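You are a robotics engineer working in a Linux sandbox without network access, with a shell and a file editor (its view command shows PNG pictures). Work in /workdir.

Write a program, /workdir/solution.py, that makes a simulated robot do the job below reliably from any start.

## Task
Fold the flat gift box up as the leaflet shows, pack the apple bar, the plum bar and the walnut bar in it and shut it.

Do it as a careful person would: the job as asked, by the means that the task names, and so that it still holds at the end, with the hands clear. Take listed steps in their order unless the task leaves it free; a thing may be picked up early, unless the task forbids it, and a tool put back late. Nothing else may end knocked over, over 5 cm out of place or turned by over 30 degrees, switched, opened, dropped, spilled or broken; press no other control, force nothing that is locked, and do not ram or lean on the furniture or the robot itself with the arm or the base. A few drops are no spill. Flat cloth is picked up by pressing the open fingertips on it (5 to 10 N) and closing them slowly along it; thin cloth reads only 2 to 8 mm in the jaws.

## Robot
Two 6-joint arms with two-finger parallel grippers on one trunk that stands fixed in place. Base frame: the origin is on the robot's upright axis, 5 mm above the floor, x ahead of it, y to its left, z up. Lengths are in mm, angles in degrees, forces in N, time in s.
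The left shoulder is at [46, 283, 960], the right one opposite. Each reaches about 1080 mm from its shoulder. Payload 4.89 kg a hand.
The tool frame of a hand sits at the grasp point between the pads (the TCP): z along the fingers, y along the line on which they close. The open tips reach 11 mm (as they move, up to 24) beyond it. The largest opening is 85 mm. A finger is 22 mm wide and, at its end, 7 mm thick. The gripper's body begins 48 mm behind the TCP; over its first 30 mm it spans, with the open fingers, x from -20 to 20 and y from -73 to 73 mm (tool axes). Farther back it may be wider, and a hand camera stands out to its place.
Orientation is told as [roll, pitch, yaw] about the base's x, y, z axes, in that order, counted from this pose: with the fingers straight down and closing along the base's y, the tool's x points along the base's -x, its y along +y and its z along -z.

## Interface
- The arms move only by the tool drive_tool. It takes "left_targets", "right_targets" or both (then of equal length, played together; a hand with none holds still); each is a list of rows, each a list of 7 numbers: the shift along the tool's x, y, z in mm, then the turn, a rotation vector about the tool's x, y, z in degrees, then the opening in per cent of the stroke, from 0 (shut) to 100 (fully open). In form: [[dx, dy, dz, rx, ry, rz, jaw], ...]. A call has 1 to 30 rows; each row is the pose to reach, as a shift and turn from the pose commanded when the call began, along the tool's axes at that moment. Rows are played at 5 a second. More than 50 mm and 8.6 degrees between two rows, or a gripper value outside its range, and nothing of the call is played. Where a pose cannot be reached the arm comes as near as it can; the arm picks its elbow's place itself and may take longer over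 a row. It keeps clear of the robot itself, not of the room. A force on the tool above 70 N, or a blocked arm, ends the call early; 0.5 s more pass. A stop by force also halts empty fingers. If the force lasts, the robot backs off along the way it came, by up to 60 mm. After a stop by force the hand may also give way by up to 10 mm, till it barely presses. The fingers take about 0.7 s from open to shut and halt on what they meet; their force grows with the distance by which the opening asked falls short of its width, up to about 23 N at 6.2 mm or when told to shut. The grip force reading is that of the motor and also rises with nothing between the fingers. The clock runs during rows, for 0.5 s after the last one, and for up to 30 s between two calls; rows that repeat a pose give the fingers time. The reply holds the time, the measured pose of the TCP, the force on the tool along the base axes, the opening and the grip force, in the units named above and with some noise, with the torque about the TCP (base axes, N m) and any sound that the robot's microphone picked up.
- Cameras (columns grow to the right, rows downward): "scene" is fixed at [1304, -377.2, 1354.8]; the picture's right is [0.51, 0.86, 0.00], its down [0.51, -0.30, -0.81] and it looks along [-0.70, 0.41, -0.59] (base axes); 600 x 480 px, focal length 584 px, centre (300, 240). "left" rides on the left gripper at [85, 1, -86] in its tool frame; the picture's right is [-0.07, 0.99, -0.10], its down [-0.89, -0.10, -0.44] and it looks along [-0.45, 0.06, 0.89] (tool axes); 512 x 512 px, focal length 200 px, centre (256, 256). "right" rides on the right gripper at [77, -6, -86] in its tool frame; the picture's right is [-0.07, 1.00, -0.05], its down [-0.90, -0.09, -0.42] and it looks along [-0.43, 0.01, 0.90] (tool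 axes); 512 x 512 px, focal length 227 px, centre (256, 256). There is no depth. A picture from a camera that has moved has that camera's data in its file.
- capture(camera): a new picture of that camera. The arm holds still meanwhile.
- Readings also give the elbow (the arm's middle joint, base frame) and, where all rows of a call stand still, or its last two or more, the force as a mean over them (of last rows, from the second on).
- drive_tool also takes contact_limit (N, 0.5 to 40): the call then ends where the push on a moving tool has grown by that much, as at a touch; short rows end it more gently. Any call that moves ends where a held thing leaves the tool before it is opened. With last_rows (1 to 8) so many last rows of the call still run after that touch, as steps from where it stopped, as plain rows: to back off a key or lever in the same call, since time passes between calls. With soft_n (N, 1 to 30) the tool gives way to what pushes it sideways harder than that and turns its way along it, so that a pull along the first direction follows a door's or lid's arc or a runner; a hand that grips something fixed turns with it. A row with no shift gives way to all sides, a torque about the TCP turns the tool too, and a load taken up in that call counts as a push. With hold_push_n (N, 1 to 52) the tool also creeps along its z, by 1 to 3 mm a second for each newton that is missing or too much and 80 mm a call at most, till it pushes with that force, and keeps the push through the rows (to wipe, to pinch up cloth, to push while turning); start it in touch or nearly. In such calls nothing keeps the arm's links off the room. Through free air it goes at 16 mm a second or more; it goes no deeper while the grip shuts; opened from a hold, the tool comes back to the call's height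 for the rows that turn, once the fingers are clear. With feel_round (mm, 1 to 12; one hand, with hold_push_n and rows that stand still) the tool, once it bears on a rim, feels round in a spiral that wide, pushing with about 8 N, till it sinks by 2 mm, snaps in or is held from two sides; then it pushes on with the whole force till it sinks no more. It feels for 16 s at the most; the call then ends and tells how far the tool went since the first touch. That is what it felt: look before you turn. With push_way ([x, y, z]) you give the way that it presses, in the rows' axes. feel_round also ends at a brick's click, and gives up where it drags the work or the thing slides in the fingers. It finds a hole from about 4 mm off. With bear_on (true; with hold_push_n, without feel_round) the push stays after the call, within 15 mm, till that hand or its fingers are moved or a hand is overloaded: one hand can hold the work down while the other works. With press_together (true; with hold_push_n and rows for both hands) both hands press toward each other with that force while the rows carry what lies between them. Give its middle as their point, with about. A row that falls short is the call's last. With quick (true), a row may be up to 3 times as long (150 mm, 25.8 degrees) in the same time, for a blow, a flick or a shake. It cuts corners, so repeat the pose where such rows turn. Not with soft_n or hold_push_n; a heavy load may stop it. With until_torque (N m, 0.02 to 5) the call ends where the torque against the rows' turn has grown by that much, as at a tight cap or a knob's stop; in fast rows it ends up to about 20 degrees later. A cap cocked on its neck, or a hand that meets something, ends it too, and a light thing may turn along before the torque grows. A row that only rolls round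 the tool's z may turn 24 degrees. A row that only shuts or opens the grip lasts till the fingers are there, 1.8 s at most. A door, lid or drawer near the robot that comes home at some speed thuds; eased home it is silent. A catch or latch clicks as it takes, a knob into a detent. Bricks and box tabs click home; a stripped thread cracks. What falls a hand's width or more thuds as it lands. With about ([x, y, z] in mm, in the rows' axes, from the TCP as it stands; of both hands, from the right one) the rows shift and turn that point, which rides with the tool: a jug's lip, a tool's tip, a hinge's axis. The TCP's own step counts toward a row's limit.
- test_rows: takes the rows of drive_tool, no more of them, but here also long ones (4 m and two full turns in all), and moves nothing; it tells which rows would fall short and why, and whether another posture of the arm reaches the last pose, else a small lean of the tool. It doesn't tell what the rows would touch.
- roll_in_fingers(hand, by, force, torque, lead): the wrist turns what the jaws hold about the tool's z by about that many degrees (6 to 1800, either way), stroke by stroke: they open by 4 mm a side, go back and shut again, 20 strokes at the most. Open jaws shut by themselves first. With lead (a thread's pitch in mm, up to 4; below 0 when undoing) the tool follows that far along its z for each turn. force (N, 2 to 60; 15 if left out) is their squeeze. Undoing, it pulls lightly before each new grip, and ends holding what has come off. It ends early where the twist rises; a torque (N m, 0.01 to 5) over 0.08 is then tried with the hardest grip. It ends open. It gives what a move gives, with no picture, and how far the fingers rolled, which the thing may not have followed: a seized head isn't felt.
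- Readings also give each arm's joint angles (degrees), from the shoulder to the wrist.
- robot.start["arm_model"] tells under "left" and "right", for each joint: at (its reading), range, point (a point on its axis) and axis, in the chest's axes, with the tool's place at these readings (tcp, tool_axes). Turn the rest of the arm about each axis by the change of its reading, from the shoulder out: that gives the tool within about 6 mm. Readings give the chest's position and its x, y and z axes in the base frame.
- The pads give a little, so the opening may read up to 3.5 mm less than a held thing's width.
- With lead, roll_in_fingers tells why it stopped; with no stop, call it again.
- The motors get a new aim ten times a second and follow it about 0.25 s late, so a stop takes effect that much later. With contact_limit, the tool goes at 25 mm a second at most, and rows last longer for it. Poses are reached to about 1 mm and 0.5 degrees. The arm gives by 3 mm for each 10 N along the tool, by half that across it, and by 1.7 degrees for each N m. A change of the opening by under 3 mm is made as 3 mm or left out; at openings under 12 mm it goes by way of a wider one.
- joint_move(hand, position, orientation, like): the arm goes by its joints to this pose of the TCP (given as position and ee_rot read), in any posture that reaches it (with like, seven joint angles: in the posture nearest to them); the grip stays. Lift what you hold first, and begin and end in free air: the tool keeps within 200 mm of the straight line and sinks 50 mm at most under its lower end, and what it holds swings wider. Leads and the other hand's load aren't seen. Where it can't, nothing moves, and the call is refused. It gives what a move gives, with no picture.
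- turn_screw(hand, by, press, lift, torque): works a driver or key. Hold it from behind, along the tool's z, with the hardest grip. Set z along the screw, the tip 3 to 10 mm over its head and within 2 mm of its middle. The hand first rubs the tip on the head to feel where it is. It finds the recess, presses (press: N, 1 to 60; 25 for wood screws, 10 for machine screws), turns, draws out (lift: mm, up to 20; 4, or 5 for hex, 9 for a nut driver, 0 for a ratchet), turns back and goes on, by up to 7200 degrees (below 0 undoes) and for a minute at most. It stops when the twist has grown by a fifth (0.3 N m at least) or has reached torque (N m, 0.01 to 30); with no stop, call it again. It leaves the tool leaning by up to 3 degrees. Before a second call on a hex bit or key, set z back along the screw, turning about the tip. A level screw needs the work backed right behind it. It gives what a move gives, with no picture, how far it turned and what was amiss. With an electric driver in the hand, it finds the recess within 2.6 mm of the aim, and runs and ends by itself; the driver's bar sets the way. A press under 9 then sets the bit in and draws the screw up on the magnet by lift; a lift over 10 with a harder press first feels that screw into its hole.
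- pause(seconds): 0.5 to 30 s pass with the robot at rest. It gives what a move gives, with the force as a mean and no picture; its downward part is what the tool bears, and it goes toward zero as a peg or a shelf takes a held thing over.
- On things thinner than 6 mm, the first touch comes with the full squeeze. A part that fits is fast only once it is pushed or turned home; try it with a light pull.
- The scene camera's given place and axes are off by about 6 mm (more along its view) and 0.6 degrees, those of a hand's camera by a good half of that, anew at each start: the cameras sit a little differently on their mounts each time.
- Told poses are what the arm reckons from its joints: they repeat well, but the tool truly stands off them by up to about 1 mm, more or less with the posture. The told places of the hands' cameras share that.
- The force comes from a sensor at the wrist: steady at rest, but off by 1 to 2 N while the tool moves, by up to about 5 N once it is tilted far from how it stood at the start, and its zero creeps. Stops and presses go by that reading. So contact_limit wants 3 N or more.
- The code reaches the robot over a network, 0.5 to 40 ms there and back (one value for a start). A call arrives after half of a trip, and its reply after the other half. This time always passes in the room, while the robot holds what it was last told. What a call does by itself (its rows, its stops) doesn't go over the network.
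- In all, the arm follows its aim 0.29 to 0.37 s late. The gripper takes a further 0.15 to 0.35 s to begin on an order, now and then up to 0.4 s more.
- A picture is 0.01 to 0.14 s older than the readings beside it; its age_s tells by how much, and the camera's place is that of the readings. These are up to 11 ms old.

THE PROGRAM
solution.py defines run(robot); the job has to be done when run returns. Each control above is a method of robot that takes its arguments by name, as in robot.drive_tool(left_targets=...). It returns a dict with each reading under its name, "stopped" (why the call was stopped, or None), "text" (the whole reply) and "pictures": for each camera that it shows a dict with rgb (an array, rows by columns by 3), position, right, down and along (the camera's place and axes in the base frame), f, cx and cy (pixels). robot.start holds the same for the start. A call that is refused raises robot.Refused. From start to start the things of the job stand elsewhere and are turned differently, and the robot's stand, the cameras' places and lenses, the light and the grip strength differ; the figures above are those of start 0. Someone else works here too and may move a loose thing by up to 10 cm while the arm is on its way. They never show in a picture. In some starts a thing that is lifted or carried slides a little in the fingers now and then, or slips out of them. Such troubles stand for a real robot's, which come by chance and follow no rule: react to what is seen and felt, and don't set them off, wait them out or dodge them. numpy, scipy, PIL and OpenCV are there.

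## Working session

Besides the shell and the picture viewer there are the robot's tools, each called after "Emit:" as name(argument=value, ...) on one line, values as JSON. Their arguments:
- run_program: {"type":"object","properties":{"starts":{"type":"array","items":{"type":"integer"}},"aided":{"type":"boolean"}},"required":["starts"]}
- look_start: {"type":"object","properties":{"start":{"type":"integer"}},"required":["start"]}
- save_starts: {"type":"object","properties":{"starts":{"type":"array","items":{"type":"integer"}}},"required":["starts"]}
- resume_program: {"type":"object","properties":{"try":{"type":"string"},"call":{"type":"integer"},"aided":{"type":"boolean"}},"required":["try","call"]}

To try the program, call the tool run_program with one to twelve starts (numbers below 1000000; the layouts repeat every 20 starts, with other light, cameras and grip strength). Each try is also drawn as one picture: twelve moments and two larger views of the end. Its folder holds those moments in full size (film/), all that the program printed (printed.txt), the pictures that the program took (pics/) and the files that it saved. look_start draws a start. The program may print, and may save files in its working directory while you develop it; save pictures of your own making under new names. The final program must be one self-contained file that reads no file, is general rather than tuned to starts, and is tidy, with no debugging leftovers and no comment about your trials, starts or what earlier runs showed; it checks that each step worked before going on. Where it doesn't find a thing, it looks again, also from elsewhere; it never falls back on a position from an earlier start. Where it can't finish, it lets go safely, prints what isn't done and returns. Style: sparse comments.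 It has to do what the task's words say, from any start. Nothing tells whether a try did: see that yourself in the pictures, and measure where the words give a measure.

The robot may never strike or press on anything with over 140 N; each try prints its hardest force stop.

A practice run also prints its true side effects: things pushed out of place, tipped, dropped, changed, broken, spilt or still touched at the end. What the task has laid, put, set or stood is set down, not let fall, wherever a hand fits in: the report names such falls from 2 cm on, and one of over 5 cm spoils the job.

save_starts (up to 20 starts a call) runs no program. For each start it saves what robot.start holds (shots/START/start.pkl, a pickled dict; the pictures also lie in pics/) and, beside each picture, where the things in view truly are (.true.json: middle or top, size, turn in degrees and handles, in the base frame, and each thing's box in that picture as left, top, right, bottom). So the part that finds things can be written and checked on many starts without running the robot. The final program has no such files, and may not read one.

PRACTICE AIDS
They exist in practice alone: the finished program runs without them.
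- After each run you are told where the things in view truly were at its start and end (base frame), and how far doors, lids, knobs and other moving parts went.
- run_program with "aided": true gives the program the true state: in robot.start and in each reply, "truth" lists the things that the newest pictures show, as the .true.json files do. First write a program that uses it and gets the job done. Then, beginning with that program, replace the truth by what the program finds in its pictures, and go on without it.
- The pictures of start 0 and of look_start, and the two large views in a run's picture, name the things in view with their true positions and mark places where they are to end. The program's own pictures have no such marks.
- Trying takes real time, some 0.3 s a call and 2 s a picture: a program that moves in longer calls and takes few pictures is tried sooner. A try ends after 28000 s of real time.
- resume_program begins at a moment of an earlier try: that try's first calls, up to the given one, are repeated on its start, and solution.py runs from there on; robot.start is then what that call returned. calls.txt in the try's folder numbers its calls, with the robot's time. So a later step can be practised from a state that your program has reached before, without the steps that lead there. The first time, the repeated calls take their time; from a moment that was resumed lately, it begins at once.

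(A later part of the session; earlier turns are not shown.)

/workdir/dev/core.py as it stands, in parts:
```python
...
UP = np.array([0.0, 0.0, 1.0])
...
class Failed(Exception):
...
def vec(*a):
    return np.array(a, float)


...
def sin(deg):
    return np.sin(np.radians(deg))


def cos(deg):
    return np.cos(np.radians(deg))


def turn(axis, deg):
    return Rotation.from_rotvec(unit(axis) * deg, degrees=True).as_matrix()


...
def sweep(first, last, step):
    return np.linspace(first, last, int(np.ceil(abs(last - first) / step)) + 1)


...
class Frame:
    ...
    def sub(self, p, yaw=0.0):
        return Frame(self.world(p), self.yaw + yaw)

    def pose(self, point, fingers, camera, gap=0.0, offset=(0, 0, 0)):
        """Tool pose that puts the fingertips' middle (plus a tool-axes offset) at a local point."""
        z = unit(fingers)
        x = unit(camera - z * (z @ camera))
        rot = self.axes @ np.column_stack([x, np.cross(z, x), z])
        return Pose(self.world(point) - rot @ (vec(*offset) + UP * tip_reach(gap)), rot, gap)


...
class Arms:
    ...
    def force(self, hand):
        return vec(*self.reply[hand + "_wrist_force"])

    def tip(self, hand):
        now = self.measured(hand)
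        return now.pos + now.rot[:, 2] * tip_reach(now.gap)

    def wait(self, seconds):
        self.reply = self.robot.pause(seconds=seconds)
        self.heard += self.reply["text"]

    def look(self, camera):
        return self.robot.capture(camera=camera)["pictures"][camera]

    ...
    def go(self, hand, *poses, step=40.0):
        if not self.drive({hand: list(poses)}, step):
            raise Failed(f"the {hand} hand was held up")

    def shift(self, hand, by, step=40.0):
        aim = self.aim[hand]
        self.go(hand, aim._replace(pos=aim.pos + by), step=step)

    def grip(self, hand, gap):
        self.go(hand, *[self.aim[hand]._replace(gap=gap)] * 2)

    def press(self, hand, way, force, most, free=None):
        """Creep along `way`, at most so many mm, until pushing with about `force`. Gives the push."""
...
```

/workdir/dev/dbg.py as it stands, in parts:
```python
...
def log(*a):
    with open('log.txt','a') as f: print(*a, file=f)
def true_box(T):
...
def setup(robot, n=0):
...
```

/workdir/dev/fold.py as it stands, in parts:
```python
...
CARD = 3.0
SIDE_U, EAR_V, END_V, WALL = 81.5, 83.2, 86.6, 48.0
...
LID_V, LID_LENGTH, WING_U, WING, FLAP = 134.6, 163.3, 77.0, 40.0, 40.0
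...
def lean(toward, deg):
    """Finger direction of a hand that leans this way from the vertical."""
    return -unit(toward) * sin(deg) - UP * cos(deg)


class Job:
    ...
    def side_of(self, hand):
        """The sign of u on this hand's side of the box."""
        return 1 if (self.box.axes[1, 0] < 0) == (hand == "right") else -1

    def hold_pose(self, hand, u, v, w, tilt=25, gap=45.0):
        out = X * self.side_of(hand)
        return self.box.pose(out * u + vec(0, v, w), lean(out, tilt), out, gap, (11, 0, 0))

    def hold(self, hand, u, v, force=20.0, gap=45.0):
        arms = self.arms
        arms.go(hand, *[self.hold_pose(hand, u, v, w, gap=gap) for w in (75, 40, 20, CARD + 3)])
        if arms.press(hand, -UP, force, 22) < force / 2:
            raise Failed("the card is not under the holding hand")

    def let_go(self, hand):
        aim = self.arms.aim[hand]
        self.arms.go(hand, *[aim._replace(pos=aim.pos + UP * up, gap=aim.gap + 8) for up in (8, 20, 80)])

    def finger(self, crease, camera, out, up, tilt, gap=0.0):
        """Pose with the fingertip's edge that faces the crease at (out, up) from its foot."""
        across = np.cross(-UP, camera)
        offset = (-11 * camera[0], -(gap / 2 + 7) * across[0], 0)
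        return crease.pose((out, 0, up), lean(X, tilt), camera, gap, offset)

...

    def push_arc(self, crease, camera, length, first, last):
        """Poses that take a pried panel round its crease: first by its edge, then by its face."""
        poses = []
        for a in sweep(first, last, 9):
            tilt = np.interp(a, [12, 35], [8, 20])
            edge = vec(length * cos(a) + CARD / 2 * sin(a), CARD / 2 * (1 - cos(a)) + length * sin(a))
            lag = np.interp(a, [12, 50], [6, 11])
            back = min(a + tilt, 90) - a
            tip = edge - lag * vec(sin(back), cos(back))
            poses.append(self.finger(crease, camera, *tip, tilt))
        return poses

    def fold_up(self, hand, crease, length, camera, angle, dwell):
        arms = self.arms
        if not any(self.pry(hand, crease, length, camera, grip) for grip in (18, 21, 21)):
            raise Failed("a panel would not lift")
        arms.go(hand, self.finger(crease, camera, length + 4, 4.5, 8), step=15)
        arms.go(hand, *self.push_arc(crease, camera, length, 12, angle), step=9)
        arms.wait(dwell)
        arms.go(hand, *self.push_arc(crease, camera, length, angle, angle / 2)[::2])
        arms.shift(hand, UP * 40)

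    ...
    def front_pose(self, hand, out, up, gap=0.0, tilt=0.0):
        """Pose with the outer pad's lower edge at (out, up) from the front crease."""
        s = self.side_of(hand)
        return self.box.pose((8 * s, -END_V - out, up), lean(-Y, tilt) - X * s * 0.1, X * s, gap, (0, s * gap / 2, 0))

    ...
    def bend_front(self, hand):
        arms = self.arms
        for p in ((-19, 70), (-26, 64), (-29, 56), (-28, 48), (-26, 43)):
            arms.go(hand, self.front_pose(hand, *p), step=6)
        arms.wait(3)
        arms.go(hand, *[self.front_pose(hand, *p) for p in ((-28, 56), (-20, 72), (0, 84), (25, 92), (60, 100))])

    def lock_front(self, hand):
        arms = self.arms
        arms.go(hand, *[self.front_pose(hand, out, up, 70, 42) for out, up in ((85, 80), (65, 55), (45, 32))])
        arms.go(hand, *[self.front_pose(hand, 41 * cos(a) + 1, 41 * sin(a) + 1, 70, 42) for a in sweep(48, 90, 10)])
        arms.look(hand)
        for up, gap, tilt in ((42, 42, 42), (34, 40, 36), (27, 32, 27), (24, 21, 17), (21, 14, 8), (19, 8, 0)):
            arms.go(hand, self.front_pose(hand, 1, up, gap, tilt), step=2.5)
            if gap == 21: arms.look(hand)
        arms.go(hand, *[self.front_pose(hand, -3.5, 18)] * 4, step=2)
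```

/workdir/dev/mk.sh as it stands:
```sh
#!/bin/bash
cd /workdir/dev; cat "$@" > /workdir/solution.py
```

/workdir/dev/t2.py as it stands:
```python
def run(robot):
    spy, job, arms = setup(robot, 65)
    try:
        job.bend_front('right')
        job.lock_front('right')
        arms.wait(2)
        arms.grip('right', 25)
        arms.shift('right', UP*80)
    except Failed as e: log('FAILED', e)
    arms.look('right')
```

Emit:
resume_program(try="018_start20", call=65, aided=true)

```text
start 20: the program ran to its end; ended at 187 s after 22 calls; force stops 0; side effects: orchard box is still touched; picture: runs/019_start20/film.png
truly, at the start (base frame, mm): flat gift box middle [617.0, -68.0, 737.0], turned -83.0 degrees; apple bar middle [508.0, 120.0, 743.0], turned 124.0 degrees; flat gift box inside top [618.0, -68.0, 738.0], turned -83.0 degrees; plum bar middle [918.0, 180.0, 743.0], turned -153.0 degrees; walnut bar middle [662.0, 180.0, 743.0], turned -14.0 degrees; leaflet middle [653.0, 361.0, 868.0], turned 11.0 degrees; flat gift box right front ear middle [517.0, -186.0, 737.0], turned to -0.0 degrees (shut 90.0, open 0.0); flat gift box right side middle [629.0, -173.0, 737.0], turned to 0.0 degrees (shut 90.0, open 0.0); flat gift box right back ear middle [738.0, -160.0, 737.0], turned to 0.0 degrees (shut 90.0, open 0.0); flat gift box front wall middle [507.0, -81.0, 737.0], turned to -0.0 degrees (shut 90.0, open 0.0); flat gift box wall top middle [480.0, -84.0, 737.0], turned to -0.0 degrees (shut 90.0, open 0.0); flat gift box inner wall middle [453.0, -87.0, 737.0], turned to 0.0 degrees (shut 90.0, open 0.0); flat gift box back wall middle [727.0, -55.0, 737.0], turned to -0.0 degrees (shut 90.0, open 0.0);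 flat gift box right lid wing middle [846.0, -138.0, 737.0], turned to 0.0 degrees (shut 90.0, open 0.0); flat gift box left front ear middle [493.0, 24.0, 737.0], turned to -0.0 degrees (shut 90.0, open 0.0); flat gift box left side middle [605.0, 37.0, 737.0], turned to 0.0 degrees (shut 90.0, open 0.0)
truly, at the end (base frame, mm): flat gift box middle [622.0, -69.0, 737.0], turned -83.0 degrees; apple bar middle [508.0, 120.0, 743.0], turned 124.0 degrees; flat gift box inside top [624.0, -69.0, 738.0], turned -83.0 degrees; plum bar middle [918.0, 180.0, 743.0], turned -153.0 degrees; walnut bar middle [662.0, 180.0, 743.0], turned -14.0 degrees; flat gift box left back ear middle [700.0, -2.0, 764.0], turned to 85.6 degrees (shut 90.0, open 0.0); flat gift box left side middle [612.0, 15.0, 761.0], turned to 83.4 degrees (shut 90.0, open 0.0); flat gift box inner wall middle [527.0, -80.0, 792.0], turned to 71.2 degrees (shut 90.0, open 0.0); flat gift box wall top middle [506.0, -82.0, 778.0], turned to 31.0 degrees (shut 90.0, open 0.0); flat gift box back wall middle [732.0, -56.0, 737.0], turned to 0.0 degrees (shut 90.0, open 0.0); flat gift box right front ear middle [544.0, -134.0, 764.0], turned to 86.9 degrees (shut 90.0, open 0.0); flat gift box front wall middle [521.0, -81.0, 756.0], turned to 51.9 degrees (shut 90.0, open 0.0); flat gift box right back ear middle [711.0, -116.0, 764.0], turned to 90.2 degrees (shut 90.0, open 0.0); flat gift box left front ear middle [532.0, -24.0, 764.0], turned to 87.1 degrees (shut 90.0, open 0.0); flat gift box right side middle [632.0, -153.0, 761.0], turned to 82.9 degrees (shut 90.0, open 0.0); flat gift box lid middle [837.0, -44.0, 737.0], turned to -0.0 degrees (shut 90.0, open 0.0)
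truly, parts that move: flat gift box right front ear turns from 90 (shut) to 0 (open) degrees: -0 at the start, -13.4 to 152.5 on the way, 86.9 at the end; flat gift box right side turns from 90 (shut) to 0 (open) degrees: 0 at the start, 0 to 141 on the way, 82.9 at the end; flat gift box right back ear turns from 90 (shut) to 0 (open) degrees: 0 at the start, -13.4 to 158.3 on the way, 90.2 at the end; flat gift box front wall turns from 90 (shut) to 0 (open) degrees: -0 at the start, -0.1 to 90.8 on the way, 51.9 at the end; flat gift box wall top turns from 90 (shut) to 0 (open) degrees: -0 at the start, -0 to 58.3 on the way, 31 at the end; flat gift box inner wall turns from 90 (shut) to 0 (open) degrees: 0 at the start, 0 to 123.5 on the way, 71.2 at the end; flat gift box back wall turns from 90 (shut) to 0 (open) degrees: -0 at the start, -0 to -0 on the way, 0 at the end; flat gift box right lid wing turns from 90 (shut) to 0 (open) degrees: 0 at the start, 0 to 0 on the way, 0 at the end
```

```bash
cd /workdir; dev/lg 
```

```text
10:42:21
runs/019_start20
66 bend_front 156s r(7,-67,70) F(1,-0,3) | B(-0,-0,2,0d) IW=58 WT=11 LBE=86 LS=83 FW=85 RFE=89 LFE=89 RBE=90 RS=83
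67 bend_front 157s r(8,-60,64) F(1,-0,3) | IW=65 FW=90 RFE=90 LFE=90
68 bend_front 158s r(7,-57,56) F(0,-1,3) | IW=79 WT=14 RFE=93 LFE=94
69 bend_front 159s r(7,-58,49) F(-0,-1,5) | IW=97
70 bend_front 160s r(7,-59,44) F(-1,-0,4) | IW=108 RFE=92 LFE=92
71 bend_front 164s l(-25,34,7) F(0,2,30) g20 r(7,-60,44) F(-1,-0,4) | IW=111 WT=12
72 bend_front 165s r(8,-147,99) F(-0,-0,-0) | IW=62 WT=2 FW=51 LFE=87 RFE=87
73 lock_front 167s r(8,-106,54) F(-1,0,0) g71 |
74 lock_front 169s r(7,-63,64) F(-2,-1,1) g71 | FW=87 RFE=89 LFE=89
75 lock_front cap right |
76 lock_front 172s r(7,-72,55) F(-0,-0,1) g42 | IW=67 FW=90
77 lock_front 173s r(7,-72,45) F(-1,0,1) g39 | WT=5 IW=86 RFE=90 LFE=90
78 lock_front 174s r(7,-73,35) F(-0,-0,4) g31 | WT=9 IW=110 FW=91 LFE=91
79 lock_front 177s r(7,-75,33) F(0,3,15) g25 | WT=18 IW=116 FW=90 LFE=90 RS=84
80 lock_front cap right |
81 lock_front 178s r(7,-77,31) F(-1,3,22) g21 | WT=28 IW=118 LS=85 RS=85
82 lock_front 180s r(7,-82,26) F(1,-0,18) g12 | WT=49 IW=124 FW=90 LS=87 RS=87
83 lock_front 181s r(7,-83,25) F(0,-4,19) g9 | WT=58 IW=122
84 run 184s l(-25,34,7) F(0,2,30) g20 r(7,-83,25) F(0,-4,19) g9 |
85 run 186s r(7,-83,26) F(-0,1,1) g25 | WT=49 IW=111 FW=89
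86 run 187s r(7,-83,96) F(-0,-0,-0) g25 | LS=83 IW=71 WT=31 RFE=87 FW=52 LFE=87 RS=83
87 run cap right |
```

```bash
cd /workdir/dev; python3 - <<'E'
s=open('fold.py').read()
s=s.replace("(8 * s, -END_V - out, up), lean(-Y, tilt) - X * s * 0.1,","(24 * s, -END_V - out, up), lean(-Y, tilt) - X * s * 0.25,")
s=s.replace('''        for p in ((-19, 70), (-26, 64), (-29, 56), (-28, 48), (-26, 43)):
            arms.go(hand, self.front_pose(hand, *p), step=6)
''','''        arms.go(hand, *[self.front_pose(hand, *p) for p in ((-19, 70), (-26, 64), (-29, 56), (-28, 48), (-26, 42))], step=6)
''')
a=s.index("        arms.look(hand)\n        for up, gap")
s=s[:a]+'''        arms.go(hand, *[self.front_pose(hand, 1, *p) for p in ((42, 42, 42), (34, 40, 36), (27, 32, 27))], step=3)
        arms.go(hand, *[self.front_pose(hand, 1, *p) for p in ((24, 21, 17), (21, 14, 8), (19, 8, 0))], step=2)
        other = OTHER[hand]
        self.let_go(other)
        arms.go(other, *[self.hold_pose(other, 58, -EAR_V, w, 25, 0) for w in (85, 70, 60)], step=15)
        free = arms.force(other)
        arms.press(other, -UP, 8, 10, free)
        arms.press(other, -UP, 20, 10, free)
        arms.grip(hand, 12)
        arms.press(other, -UP, 32, 10, free)
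        arms.press(other, -UP, 50, 10, free)
        arms.look(hand)
        arms.shift(other, UP * 50)


'''
s=s.replace("X, Y = ",'OTHER = {"left": "right", "right": "left"}\nX, Y = ')
open('fold.py','w').write(s)
E
./mk.sh core.py fold.py dbg.py t2.py
```

```text
(no output)
```

Emit:
resume_program(try="018_start20", call=65, aided=true)

```text
start 20: the program ran to its end; ended at 190 s after 22 calls; force stops 0; side effects: orchard box front is still touched; orchard box roll is still touched; orchard box inner is still touched; picture: runs/020_start20/film.png
truly, at the start (base frame, mm): flat gift box middle [617.0, -68.0, 737.0], turned -83.0 degrees; apple bar middle [508.0, 120.0, 743.0], turned 124.0 degrees; flat gift box inside top [618.0, -68.0, 738.0], turned -83.0 degrees; plum bar middle [918.0, 180.0, 743.0], turned -153.0 degrees; walnut bar middle [662.0, 180.0, 743.0], turned -14.0 degrees; leaflet middle [653.0, 361.0, 868.0], turned 11.0 degrees; flat gift box right front ear middle [517.0, -186.0, 737.0], turned to -0.0 degrees (shut 90.0, open 0.0); flat gift box right side middle [629.0, -173.0, 737.0], turned to 0.0 degrees (shut 90.0, open 0.0); flat gift box right back ear middle [738.0, -160.0, 737.0], turned to 0.0 degrees (shut 90.0, open 0.0); flat gift box front wall middle [507.0, -81.0, 737.0], turned to -0.0 degrees (shut 90.0, open 0.0); flat gift box wall top middle [480.0, -84.0, 737.0], turned to -0.0 degrees (shut 90.0, open 0.0); flat gift box inner wall middle [453.0, -87.0, 737.0], turned to 0.0 degrees (shut 90.0, open 0.0); flat gift box back wall middle [727.0, -55.0, 737.0], turned to -0.0 degrees (shut 90.0, open 0.0); flat gift box right lid wing middle [846.0, -138.0, 737.0], turned to 0.0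 degrees (shut 90.0, open 0.0); flat gift box left front ear middle [493.0, 24.0, 737.0], turned to -0.0 degrees (shut 90.0, open 0.0); flat gift box left side middle [605.0, 37.0, 737.0], turned to 0.0 degrees (shut 90.0, open 0.0)
truly, at the end (base frame, mm): flat gift box middle [609.0, -91.0, 787.0], turned -80.0 degrees; apple bar middle [508.0, 120.0, 743.0], turned 124.0 degrees; flat gift box inside top [610.0, -90.0, 788.0], turned -80.0 degrees; plum bar middle [918.0, 180.0, 743.0], turned -153.0 degrees; walnut bar middle [662.0, 180.0, 743.0], turned -14.0 degrees; flat gift box inner wall middle [538.0, -81.0, 842.0], turned to 122.0 degrees (shut 90.0, open 0.0); flat gift box right front ear middle [539.0, -138.0, 842.0], turned to 90.8 degrees (shut 90.0, open 0.0); flat gift box wall top middle [516.0, -82.0, 849.0], turned to -1.0 degrees (shut 90.0, open 0.0); flat gift box front wall middle [520.0, -92.0, 824.0], turned to 75.5 degrees (shut 90.0, open 0.0); flat gift box left front ear middle [522.0, -43.0, 803.0], turned to 91.6 degrees (shut 90.0, open 0.0); flat gift box left side middle [598.0, -7.0, 779.0], turned to 90.5 degrees (shut 90.0, open 0.0); flat gift box right side middle [625.0, -156.0, 840.0], turned to 90.3 degrees (shut 90.0, open 0.0); flat gift box right back ear middle [702.0, -122.0, 816.0], turned to 90.0 degrees (shut 90.0, open 0.0); flat gift box left back ear middle [686.0, -22.0, 775.0], turned to 85.6 degrees (shut 90.0, open 0.0); flat gift box back wall middle [717.0, -76.0, 773.0], turned to 10.8 degrees (shut 90.0, open 0.0); flat gift box lid middle [820.0, -55.0, 781.0], turned to 4.7 degrees (shut 90.0, open 0.0)
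truly, parts that move: flat gift box right front ear turns from 90 (shut) to 0 (open) degrees: -0 at the start, -0 to 104.7 on the way, 90.8 at the end; flat gift box right side turns from 90 (shut) to 0 (open) degrees: 0 at the start, 0 to 92.1 on the way, 90.3 at the end; flat gift box right back ear turns from 90 (shut) to 0 (open) degrees: 0 at the start, 0 to 90.2 on the way, 90 at the end; flat gift box front wall turns from 90 (shut) to 0 (open) degrees: -0 at the start, -0 to 92 on the way, 75.5 at the end; flat gift box wall top turns from 90 (shut) to 0 (open) degrees: -0 at the start, -5.1 to 28.3 on the way, -1 at the end; flat gift box inner wall turns from 90 (shut) to 0 (open) degrees: 0 at the start, 0 to 122 on the way, 122 at the end; flat gift box back wall turns from 90 (shut) to 0 (open) degrees: -0 at the start, -0 to 10.8 on the way, 10.8 at the end; flat gift box right lid wing turns from 90 (shut) to 0 (open) degrees: 0 at the start, 0 to 0 on the way, 0 at the end
```

```bash
cd /workdir; dev/lg 
```

```text
10:44:20
runs/020_start20
66 bend_front 158s r(23,-57,53) F(-2,-1,28) | B(-0,-0,2,0d) IW=71 WT=28 LBE=86 RFE=105 LS=83 FW=92 RS=83 LFE=107 RBE=90
67 bend_front 161s l(-25,34,7) F(0,3,29) g20 r(23,-58,51) F(0,-4,26) | IW=78 RFE=103 LS=85 RS=84 LFE=105
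68 bend_front 163s r(24,-146,98) F(-0,0,-1) | LS=83 IW=41 WT=13 RFE=87 FW=51 LFE=87 RS=83
69 lock_front 165s r(23,-106,55) F(-0,1,-0) g71 |
70 lock_front 167s r(23,-62,64) F(-2,-1,-0) g71 | RFE=89 FW=89 LFE=89
71 lock_front 170s r(24,-79,40) F(0,-15,15) g46 | IW=119 WT=-5 RFE=87 FW=66 LS=86 LFE=87 RS=86
72 lock_front 172s r(24,-77,30) F(-2,8,15) g48 | IW=117 RFE=98 WT=4 FW=73 LS=92 LFE=98 RS=92
74 lock_front 177s l(-48,-85,61) F(0,-0,1) |
75 lock_front 178s l(-49,-85,58) F(0,0,1) |
76 lock_front 178s l(-49,-85,56) F(1,-0,3) | FW=74
77 lock_front 179s l(-49,-85,56) F(1,-0,8) |
78 lock_front 180s l(-49,-85,55) F(-0,-2,19) |
79 lock_front 182s r(24,-77,29) F(-0,1,-0) g48 |
80 lock_front 183s l(-49,-85,55) F(-1,-4,29) | WT=5
81 lock_front 184s l(-49,-85,55) F(-3,-8,47) | IW=116
82 lock_front cap right |
83 lock_front 186s l(-49,-85,85) F(1,-0,-0) | RFE=97 WT=6 LFE=97
84 run 188s l(-49,-85,85) F(1,-0,0) r(24,-77,29) F(-0,-0,-0) g48 |
85 run 189s r(24,-77,29) F(-0,-0,-0) g48 |
86 run 190s r(24,-83,99) F(-0,-0,-5) g46 | B(20,-16,52,3d,tilt24) IW=122 RFE=91 WT=-1 FW=76 LFE=92 LS=90 RS=90 BW=11 LID=5
87 run cap right |
```

```bash
cd /workdir/dev; python3 - <<'E'
s=open('fold.py').read()
s=s.replace("(-28, 48), (-26, 42))], step=6)","(-28, 49), (-26, 44))], step=3)")
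s=s.replace("(24 * s, -END_V - out, up), lean(-Y, tilt) - X * s * 0.25,","(24 * s, -END_V - out, up + 1), lean(-Y, tilt) - X * s * 0.2,")
s=s.replace("def push_arc(self, crease, camera, length, first, last):","def push_arc(self, crease, camera, length, first, last):")
s=s.replace("tilt = np.interp(a, [12, 35], [8, 20])","tilt = np.interp(a, [12, 35], [8, 20]) * abs(camera[0])")
s=s.replace("lag = np.interp(a, [12, 50], [6, 11])","lag = np.interp(a, [12, 50 if camera[0] else 25], [6, 11])")
s=s.replace("poses.append(self.finger(crease, camera, *tip, tilt))","ledge = 6 * abs(camera[1]) * np.interp(a, [90, 135], [1, 0])\n            poses.append(self.finger(crease, camera, tip[0] + ledge, tip[1], tilt))")
s=s.replace("self.finger(crease, camera, length + 4, 4.5, 8), step=15)","self.finger(crease, camera, length + 4 + 6 * abs(camera[1]), 4.5, 8 * camera[0]), step=15)")
s+='''    def fold_wing(self, hand):
        s = self.side_of(hand)
        self.fold_up(hand, self.box.sub((s * WING_U, 215, 0), 90 - 90 * s), WING, X, 166, 5)

    def fold_flap(self, hand):
        s = self.side_of(hand)
        self.fold_up(hand, self.box.sub((s * 5, LID_V + LID_LENGTH, 0), 90), FLAP, -Y * s, 160, 5)

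    def wall_pose(self, hand, w, gap):
        s = self.side_of(hand)
        return self.box.pose((24 * s, -EAR_V, w), lean(X * s, 11), X * s, gap)

    def take_wall(self, hand):
        self.arms.go(hand, *[self.wall_pose(hand, w, 34) for w in (90, 60, 40, 24)])
        self.arms.grip(hand, 0)

    def lid_pose(self, hand, back, lid, radius, clear=0.0):
        s = self.side_of(hand)
        a = back + lid
        p = vec(0, END_V + WALL * cos(back), CARD / 2 + WALL * sin(back)) + radius * vec(0, cos(a), sin(a))
        normal = vec(0, sin(a), -cos(a))
        corner = vec(0, -13, 6) if a < 135 else vec(0, -7, 0)
        return self.box.pose(p + normal * (CARD / 2 + clear) - corner, -UP, X * s)

    def lift_lid(self, hand):
        arms, s = self.arms, self.side_of(hand)
        hinge = vec(0, END_V, CARD / 2)

        def on_wing(angle, w, gap):
            spin = turn(X, angle)
            return self.box.pose(hinge + spin @ (vec(s * (WING_U - 2), 240, w) - hinge), spin @ -UP, -Y * s, gap)

        arms.go(hand, on_wing(0, 90, 40), on_wing(0, 60, 40), on_wing(0, 18, 40))
        arms.grip(hand, 0)
        arms.go(hand, *[on_wing(a, 18, 0) for a in sweep(0, 42, 5)])
        arms.wait(2)
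        arms.go(hand, on_wing(34, 18, 0), on_wing(26, 18, 0))
        arms.grip(hand, 30)
        arms.go(hand, on_wing(26, 80, 30))


'''
open('fold.py','w').write(s)
open('t2.py','w').write('''def run(robot):
    spy, job, arms = setup(robot, 65)
    try:
        job.bend_front('right')
        job.lock_front('right')
        if 'click' not in arms.heard: raise Failed('no click')
        arms.grip('right', 0)
        arms.shift('right', -job.box.axes[:,1]*90, step=15)
        job.box = true_box(spy.truth)
        arms.grip('right', 30)
        arms.shift('right', UP*80)
        arms.go('right', job.hold_pose('right',140,215,90,0,0))
        job.hold('left', 25, 200, 36)
        arms.look('right')
        job.fold_wing('right')
        job.fold_flap('right')
        job.let_go('left')
        arms.go('left', job.hold_pose('left',135,215,90,0))
        job.hold('right', 25, 200, 36)
        job.fold_wing('left')
        job.let_go('right')
        arms.look('scene')
    except Failed as e: log('FAILED', e)
''')
E
./mk.sh core.py fold.py dbg.py t2.py
```

```text
(no output)
```

Emit:
resume_program(try="018_start0", call=65, aided=true)

```text
start 0: the program ran to its end; ended at 188 s after 20 calls; force stops 0; side effects: orchard box front is still touched; orchard box inner is still touched; picture: runs/021_start0/film.png
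truly, at the start (base frame, mm): flat gift box middle [617.0, -68.0, 737.0], turned -83.0 degrees; apple bar middle [508.0, 120.0, 743.0], turned 124.0 degrees; flat gift box inside top [618.0, -68.0, 738.0], turned -83.0 degrees; plum bar middle [918.0, 180.0, 743.0], turned -153.0 degrees; walnut bar middle [662.0, 180.0, 743.0], turned -14.0 degrees; flat gift box right side middle [629.0, -173.0, 737.0], turned to 0.0 degrees (shut 90.0, open 0.0); flat gift box right front ear middle [517.0, -186.0, 737.0], turned to -0.0 degrees (shut 90.0, open 0.0); leaflet middle [653.0, 361.0, 868.0], turned 11.0 degrees; flat gift box right back ear middle [738.0, -160.0, 737.0], turned to 0.0 degrees (shut 90.0, open 0.0); flat gift box front wall middle [507.0, -81.0, 737.0], turned to -0.0 degrees (shut 90.0, open 0.0); flat gift box wall top middle [480.0, -84.0, 737.0], turned to -0.0 degrees (shut 90.0, open 0.0); flat gift box inner wall middle [453.0, -87.0, 737.0], turned to 0.0 degrees (shut 90.0, open 0.0); flat gift box back wall middle [727.0, -55.0, 737.0], turned to -0.0 degrees (shut 90.0, open 0.0); flat gift box right lid wing middle [846.0, -138.0, 737.0], turned to 0.0 degrees (shut 90.0, open 0.0); flat gift box left side middle [605.0, 37.0, 737.0], turned to 0.0 degrees (shut 90.0, open 0.0); flat gift box left front ear middle [493.0, 24.0, 737.0], turned to -0.0 degrees (shut 90.0, open 0.0)
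truly, at the end (base frame, mm): flat gift box middle [621.0, -69.0, 737.0], turned -84.0 degrees; apple bar middle [508.0, 120.0, 743.0], turned 124.0 degrees; flat gift box inside top [623.0, -69.0, 738.0], turned -84.0 degrees; plum bar middle [918.0, 180.0, 743.0], turned -153.0 degrees; walnut bar middle [662.0, 180.0, 743.0], turned -14.0 degrees; flat gift box right front ear middle [544.0, -130.0, 761.0], turned to 89.6 degrees (shut 90.0, open 0.0); flat gift box wall top middle [538.0, -78.0, 786.0], turned to 63.9 degrees (shut 90.0, open 0.0); flat gift box inner wall middle [544.0, -77.0, 764.0], turned to 109.1 degrees (shut 90.0, open 0.0); flat gift box front wall middle [535.0, -78.0, 761.0], turned to 89.6 degrees (shut 90.0, open 0.0); flat gift box left front ear middle [533.0, -26.0, 761.0], turned to 89.6 degrees (shut 90.0, open 0.0); flat gift box right side middle [630.0, -150.0, 761.0], turned to 89.0 degrees (shut 90.0, open 0.0); flat gift box left side middle [612.0, 12.0, 761.0], turned to 89.4 degrees (shut 90.0, open 0.0); flat gift box right back ear middle [709.0, -114.0, 761.0], turned to 92.0 degrees (shut 90.0, open 0.0); flat gift box left back ear middle [696.0, -5.0, 761.0], turned to 93.3 degrees (shut 90.0, open 0.0); flat gift box back wall middle [731.0, -57.0, 737.0], turned to -0.0 degrees (shut 90.0, open 0.0); flat gift box lid middle [836.0, -45.0, 737.0], turned to 0.0 degrees (shut 90.0, open 0.0)
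truly, parts that move: flat gift box right side turns from 90 (shut) to 0 (open) degrees: 0 at the start, 0 to 150.9 on the way, 89 at the end; flat gift box right front ear turns from 90 (shut) to 0 (open) degrees: -0 at the start, -45.2 to 153.3 on the way, 89.6 at the end; flat gift box right back ear turns from 90 (shut) to 0 (open) degrees: 0 at the start, -45.1 to 161.1 on the way, 92 at the end; flat gift box front wall turns from 90 (shut) to 0 (open) degrees: -0 at the start, -0.1 to 90.6 on the way, 89.6 at the end; flat gift box wall top turns from 90 (shut) to 0 (open) degrees: -0 at the start, -0 to 68.7 on the way, 63.9 at the end; flat gift box inner wall turns from 90 (shut) to 0 (open) degrees: 0 at the start, 0 to 125.6 on the way, 109.1 at the end; flat gift box back wall turns from 90 (shut) to 0 (open) degrees: -0 at the start, -0 to -0 on the way, -0 at the end; flat gift box right lid wing turns from 90 (shut) to 0 (open) degrees: 0 at the start, 0 to 0 on the way, 0 at the end
```

```bash
cd /workdir; dev/lg | grep -v 'up.*|$'| grep -v 'pry.*|$' 
```

```text
10:50:16
runs/021_start0
66 bend_front 156s r(23,-60,47) F(0,-0,5) | B(0,-0,2,0d) IW=104 WT=15 LBE=93 RFE=90 LS=89 FW=90 RS=88 LFE=90 RBE=92
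67 bend_front 160s l(-25,33,6) F(-2,0,30) g22 r(23,-60,46) F(0,-0,4) | IW=106
68 bend_front 162s r(24,-146,100) F(-0,-0,0) | IW=59 WT=4 FW=51 LFE=88 RFE=88
69 lock_front 164s r(24,-105,56) F(-0,-1,-1) g70 |
70 lock_front 166s r(23,-62,66) F(-1,-4,-1) g71 | RFE=90 FW=89 LFE=90
71 lock_front 170s r(23,-73,36) F(-0,-3,4) g31 | WT=12 IW=108 FW=90
72 lock_front 173s r(24,-81,26) F(-0,-0,15) g12 | WT=45 IW=126
74 lock_front 177s l(-49,-85,61) F(-0,-0,-0) | WT=57 IW=121
75 lock_front 179s l(-50,-85,58) F(-0,-0,-0) |
76 lock_front 180s l(-49,-84,57) F(-0,0,4) |
77 lock_front 181s l(-49,-84,57) F(-1,-0,5) | WT=58
78 lock_front 182s l(-49,-85,56) F(-1,-0,6) | IW=120
79 lock_front 183s l(-49,-85,56) F(-2,-2,14) | WT=62 IW=118
80 lock_front 184s l(-50,-85,55) F(-3,-3,19) | WT=66 IW=114
81 lock_front 185s r(24,-82,19) F(0,0,1) g12 | WT=69 IW=109
82 lock_front 186s l(-49,-84,55) F(-2,-4,28) |
83 lock_front 187s l(-49,-84,55) F(-4,-7,44) |
84 lock_front cap right |
85 lock_front 188s l(-49,-85,85) F(-0,-0,0) | WT=64 FW=90
FAILED no click
```

```bash
cd /workdir && ls dev runs && cat dev/core.py
```

```text
dev:
core.py
dbg.py
e1.py
e2.py
e3.py
e4.py
fold.py
lg
lib.py
mk.sh
mont.py
t1.py
t2.py
vis.py

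runs:
002_start0
003_start0
004_start0
005_start0
006_start0
007_start0
008_start0
009_start0
011_start0
012_start0
013_start0
013_start20
013_start40
014_start0
015_start0
016_start0
017_start0
018_start0
018_start20
019_start20
020_start20
021_start0
"""Fold a flat mailer box, pack three bars in it and shut it."""
import re
from collections import namedtuple

import cv2
import numpy as np
from scipy.spatial.transform import Rotation

Pose = namedtuple("Pose", "pos rot gap")
UP = np.array([0.0, 0.0, 1.0])
FULL_GAP = 85.0
GIVE_ALONG, GIVE_ACROSS = 0.3, 0.15  # mm per N


class Failed(Exception):
    pass


def vec(*a):
    return np.array(a, float)


def unit(v):
    return np.asarray(v, float) / np.linalg.norm(v)


def sin(deg):
    return np.sin(np.radians(deg))


def cos(deg):
    return np.cos(np.radians(deg))


def turn(axis, deg):
    return Rotation.from_rotvec(unit(axis) * deg, degrees=True).as_matrix()


def wrap(deg, period=360.0):
    return (deg + period / 2) % period - period / 2


def heading(v):
    return np.degrees(np.arctan2(v[1], v[0]))


def sweep(first, last, step):
    return np.linspace(first, last, int(np.ceil(abs(last - first) / step)) + 1)


def tip_reach(gap):
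    """How far the fingertips stand beyond the TCP at this opening."""
    return np.sqrt(57.5 ** 2 - (gap / 2 - 5.6) ** 2) - 33.0


class Frame:
    """A level frame on the table."""

    def __init__(self, origin, yaw):
        self.origin, self.yaw = np.array(origin, float), float(yaw)
        self.axes = turn(UP, yaw)

    def world(self, p):
        return self.origin + np.asarray(p, float) @ self.axes.T

    def local(self, p):
        return (np.asarray(p, float) - self.origin) @ self.axes

    def sub(self, p, yaw=0.0):
        return Frame(self.world(p), self.yaw + yaw)

    def pose(self, point, fingers, camera, gap=0.0, offset=(0, 0, 0)):
        """Tool pose that puts the fingertips' middle (plus a tool-axes offset) at a local point."""
        z = unit(fingers)
        x = unit(camera - z * (z @ camera))
        rot = self.axes @ np.column_stack([x, np.cross(z, x), z])
        return Pose(self.world(point) - rot @ (vec(*offset) + UP * tip_reach(gap)), rot, gap)


# ---------------------------------------------------------------- motion

class Arms:
    def __init__(self, robot):
        self.robot, self.reply = robot, robot.start
        self.aim = {h: self.measured(h) for h in ("left", "right")}
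        self.heard = ""

    def measured(self, hand):
        rot = Rotation.from_euler("xyz", self.reply[hand + "_ee_rot"], degrees=True).as_matrix()
        return Pose(vec(*self.reply[hand + "_position"]), rot @ np.diag([-1.0, 1.0, -1.0]),
                    float(np.clip(self.reply[hand + "_finger_gap"], 0, FULL_GAP)))

    def force(self, hand):
        return vec(*self.reply[hand + "_wrist_force"])

    def tip(self, hand):
        now = self.measured(hand)
        return now.pos + now.rot[:, 2] * tip_reach(now.gap)

    def wait(self, seconds):
        self.reply = self.robot.pause(seconds=seconds)
        self.heard += self.reply["text"]

    def look(self, camera):
        return self.robot.capture(camera=camera)["pictures"][camera]

    def rows(self, paths, step):
        rows = {h: [] for h in paths}
        last = {h: self.aim[h] for h in paths}
        for i in range(max(map(len, paths.values()))):
            goal = {h: path[min(i, len(path) - 1)] for h, path in paths.items()}
            spin = {h: Rotation.from_matrix(last[h].rot.T @ goal[h].rot).as_rotvec() for h in paths}
            count = max(max(np.linalg.norm(goal[h].pos - last[h].pos) / step,
                            np.degrees(np.linalg.norm(spin[h])) / 8.3) for h in paths)
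            count = max(1, int(np.ceil(count - 1e-6)))
            for t in np.arange(1, count + 1) / count:
                for h in paths:
                    a, b = last[h], goal[h]
                    rows[h].append(Pose(a.pos + t * (b.pos - a.pos),
                                        a.rot @ Rotation.from_rotvec(t * spin[h]).as_matrix(),
                                        a.gap + t * (b.gap - a.gap)))
            last = goal
        return rows

    def play(self, chunk, options):
        targets = {}
        for h, poses in chunk.items():
            start, self.aim[h] = self.aim[h], poses[-1]
            targets[h + "_targets"] = [
                [*map(float, (p.pos - start.pos) @ start.rot),
                 *map(float, Rotation.from_matrix(start.rot.T @ p.rot).as_rotvec(degrees=True)),
                 float(np.clip(100 * p.gap / FULL_GAP, 0, 100))] for p in poses]
        self.reply = self.robot.drive_tool(**targets, **options)
        self.heard += self.reply["text"]
        if self.reply["stopped"] or "short by" in self.reply["text"]:
            for h in self.aim if self.reply["stopped"] else chunk:
                self.aim[h] = self.measured(h)._replace(gap=self.aim[h].gap)
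            return False
        return True

    def drive(self, paths, step=40.0, carrying=False, **options):
        """Move the hands through lists of poses. False if the move was cut short."""
        rows, before = self.rows(paths, step), dict(self.aim)
        done, count = 0, len(next(iter(rows.values())))
        while done < count:
            if self.play({h: r[done:done + 30] for h, r in rows.items()}, options):
                done += 30
                continue
            # Card that springs away from empty fingers stops the arm like a lost load.
            lost = re.search(r"row (\d+).*left the tool", self.reply["text"])
            if carrying or not lost:
                return False
            rows = {h: rows.get(h, [before[h]] * count) for h in before}
            done += max(1, int(lost[1]) - 1)
            if done == count:
                self.play({h: r[-1:] for h, r in rows.items()}, options)
        return True

    def go(self, hand, *poses, step=40.0):
        if not self.drive({hand: list(poses)}, step):
            raise Failed(f"the {hand} hand was held up")

    def shift(self, hand, by, step=40.0):
        aim = self.aim[hand]
        self.go(hand, aim._replace(pos=aim.pos + by), step=step)

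    def grip(self, hand, gap):
        self.go(hand, *[self.aim[hand]._replace(gap=gap)] * 2)

    def press(self, hand, way, force, most, free=None):
        """Creep along `way`, at most so many mm, until pushing with about `force`. Gives the push."""
        free = self.force(hand) if free is None else free
        gone, push = 0.0, (free - self.force(hand)) @ way
        while push < 0.8 * force and gone < most:
            stride = min(max(0.8, 0.36 * (force - push)), most - gone + 0.01)
            self.shift(hand, way * stride, step=3.0)
            gone += stride
            push = (free - self.force(hand)) @ way
        return push
```

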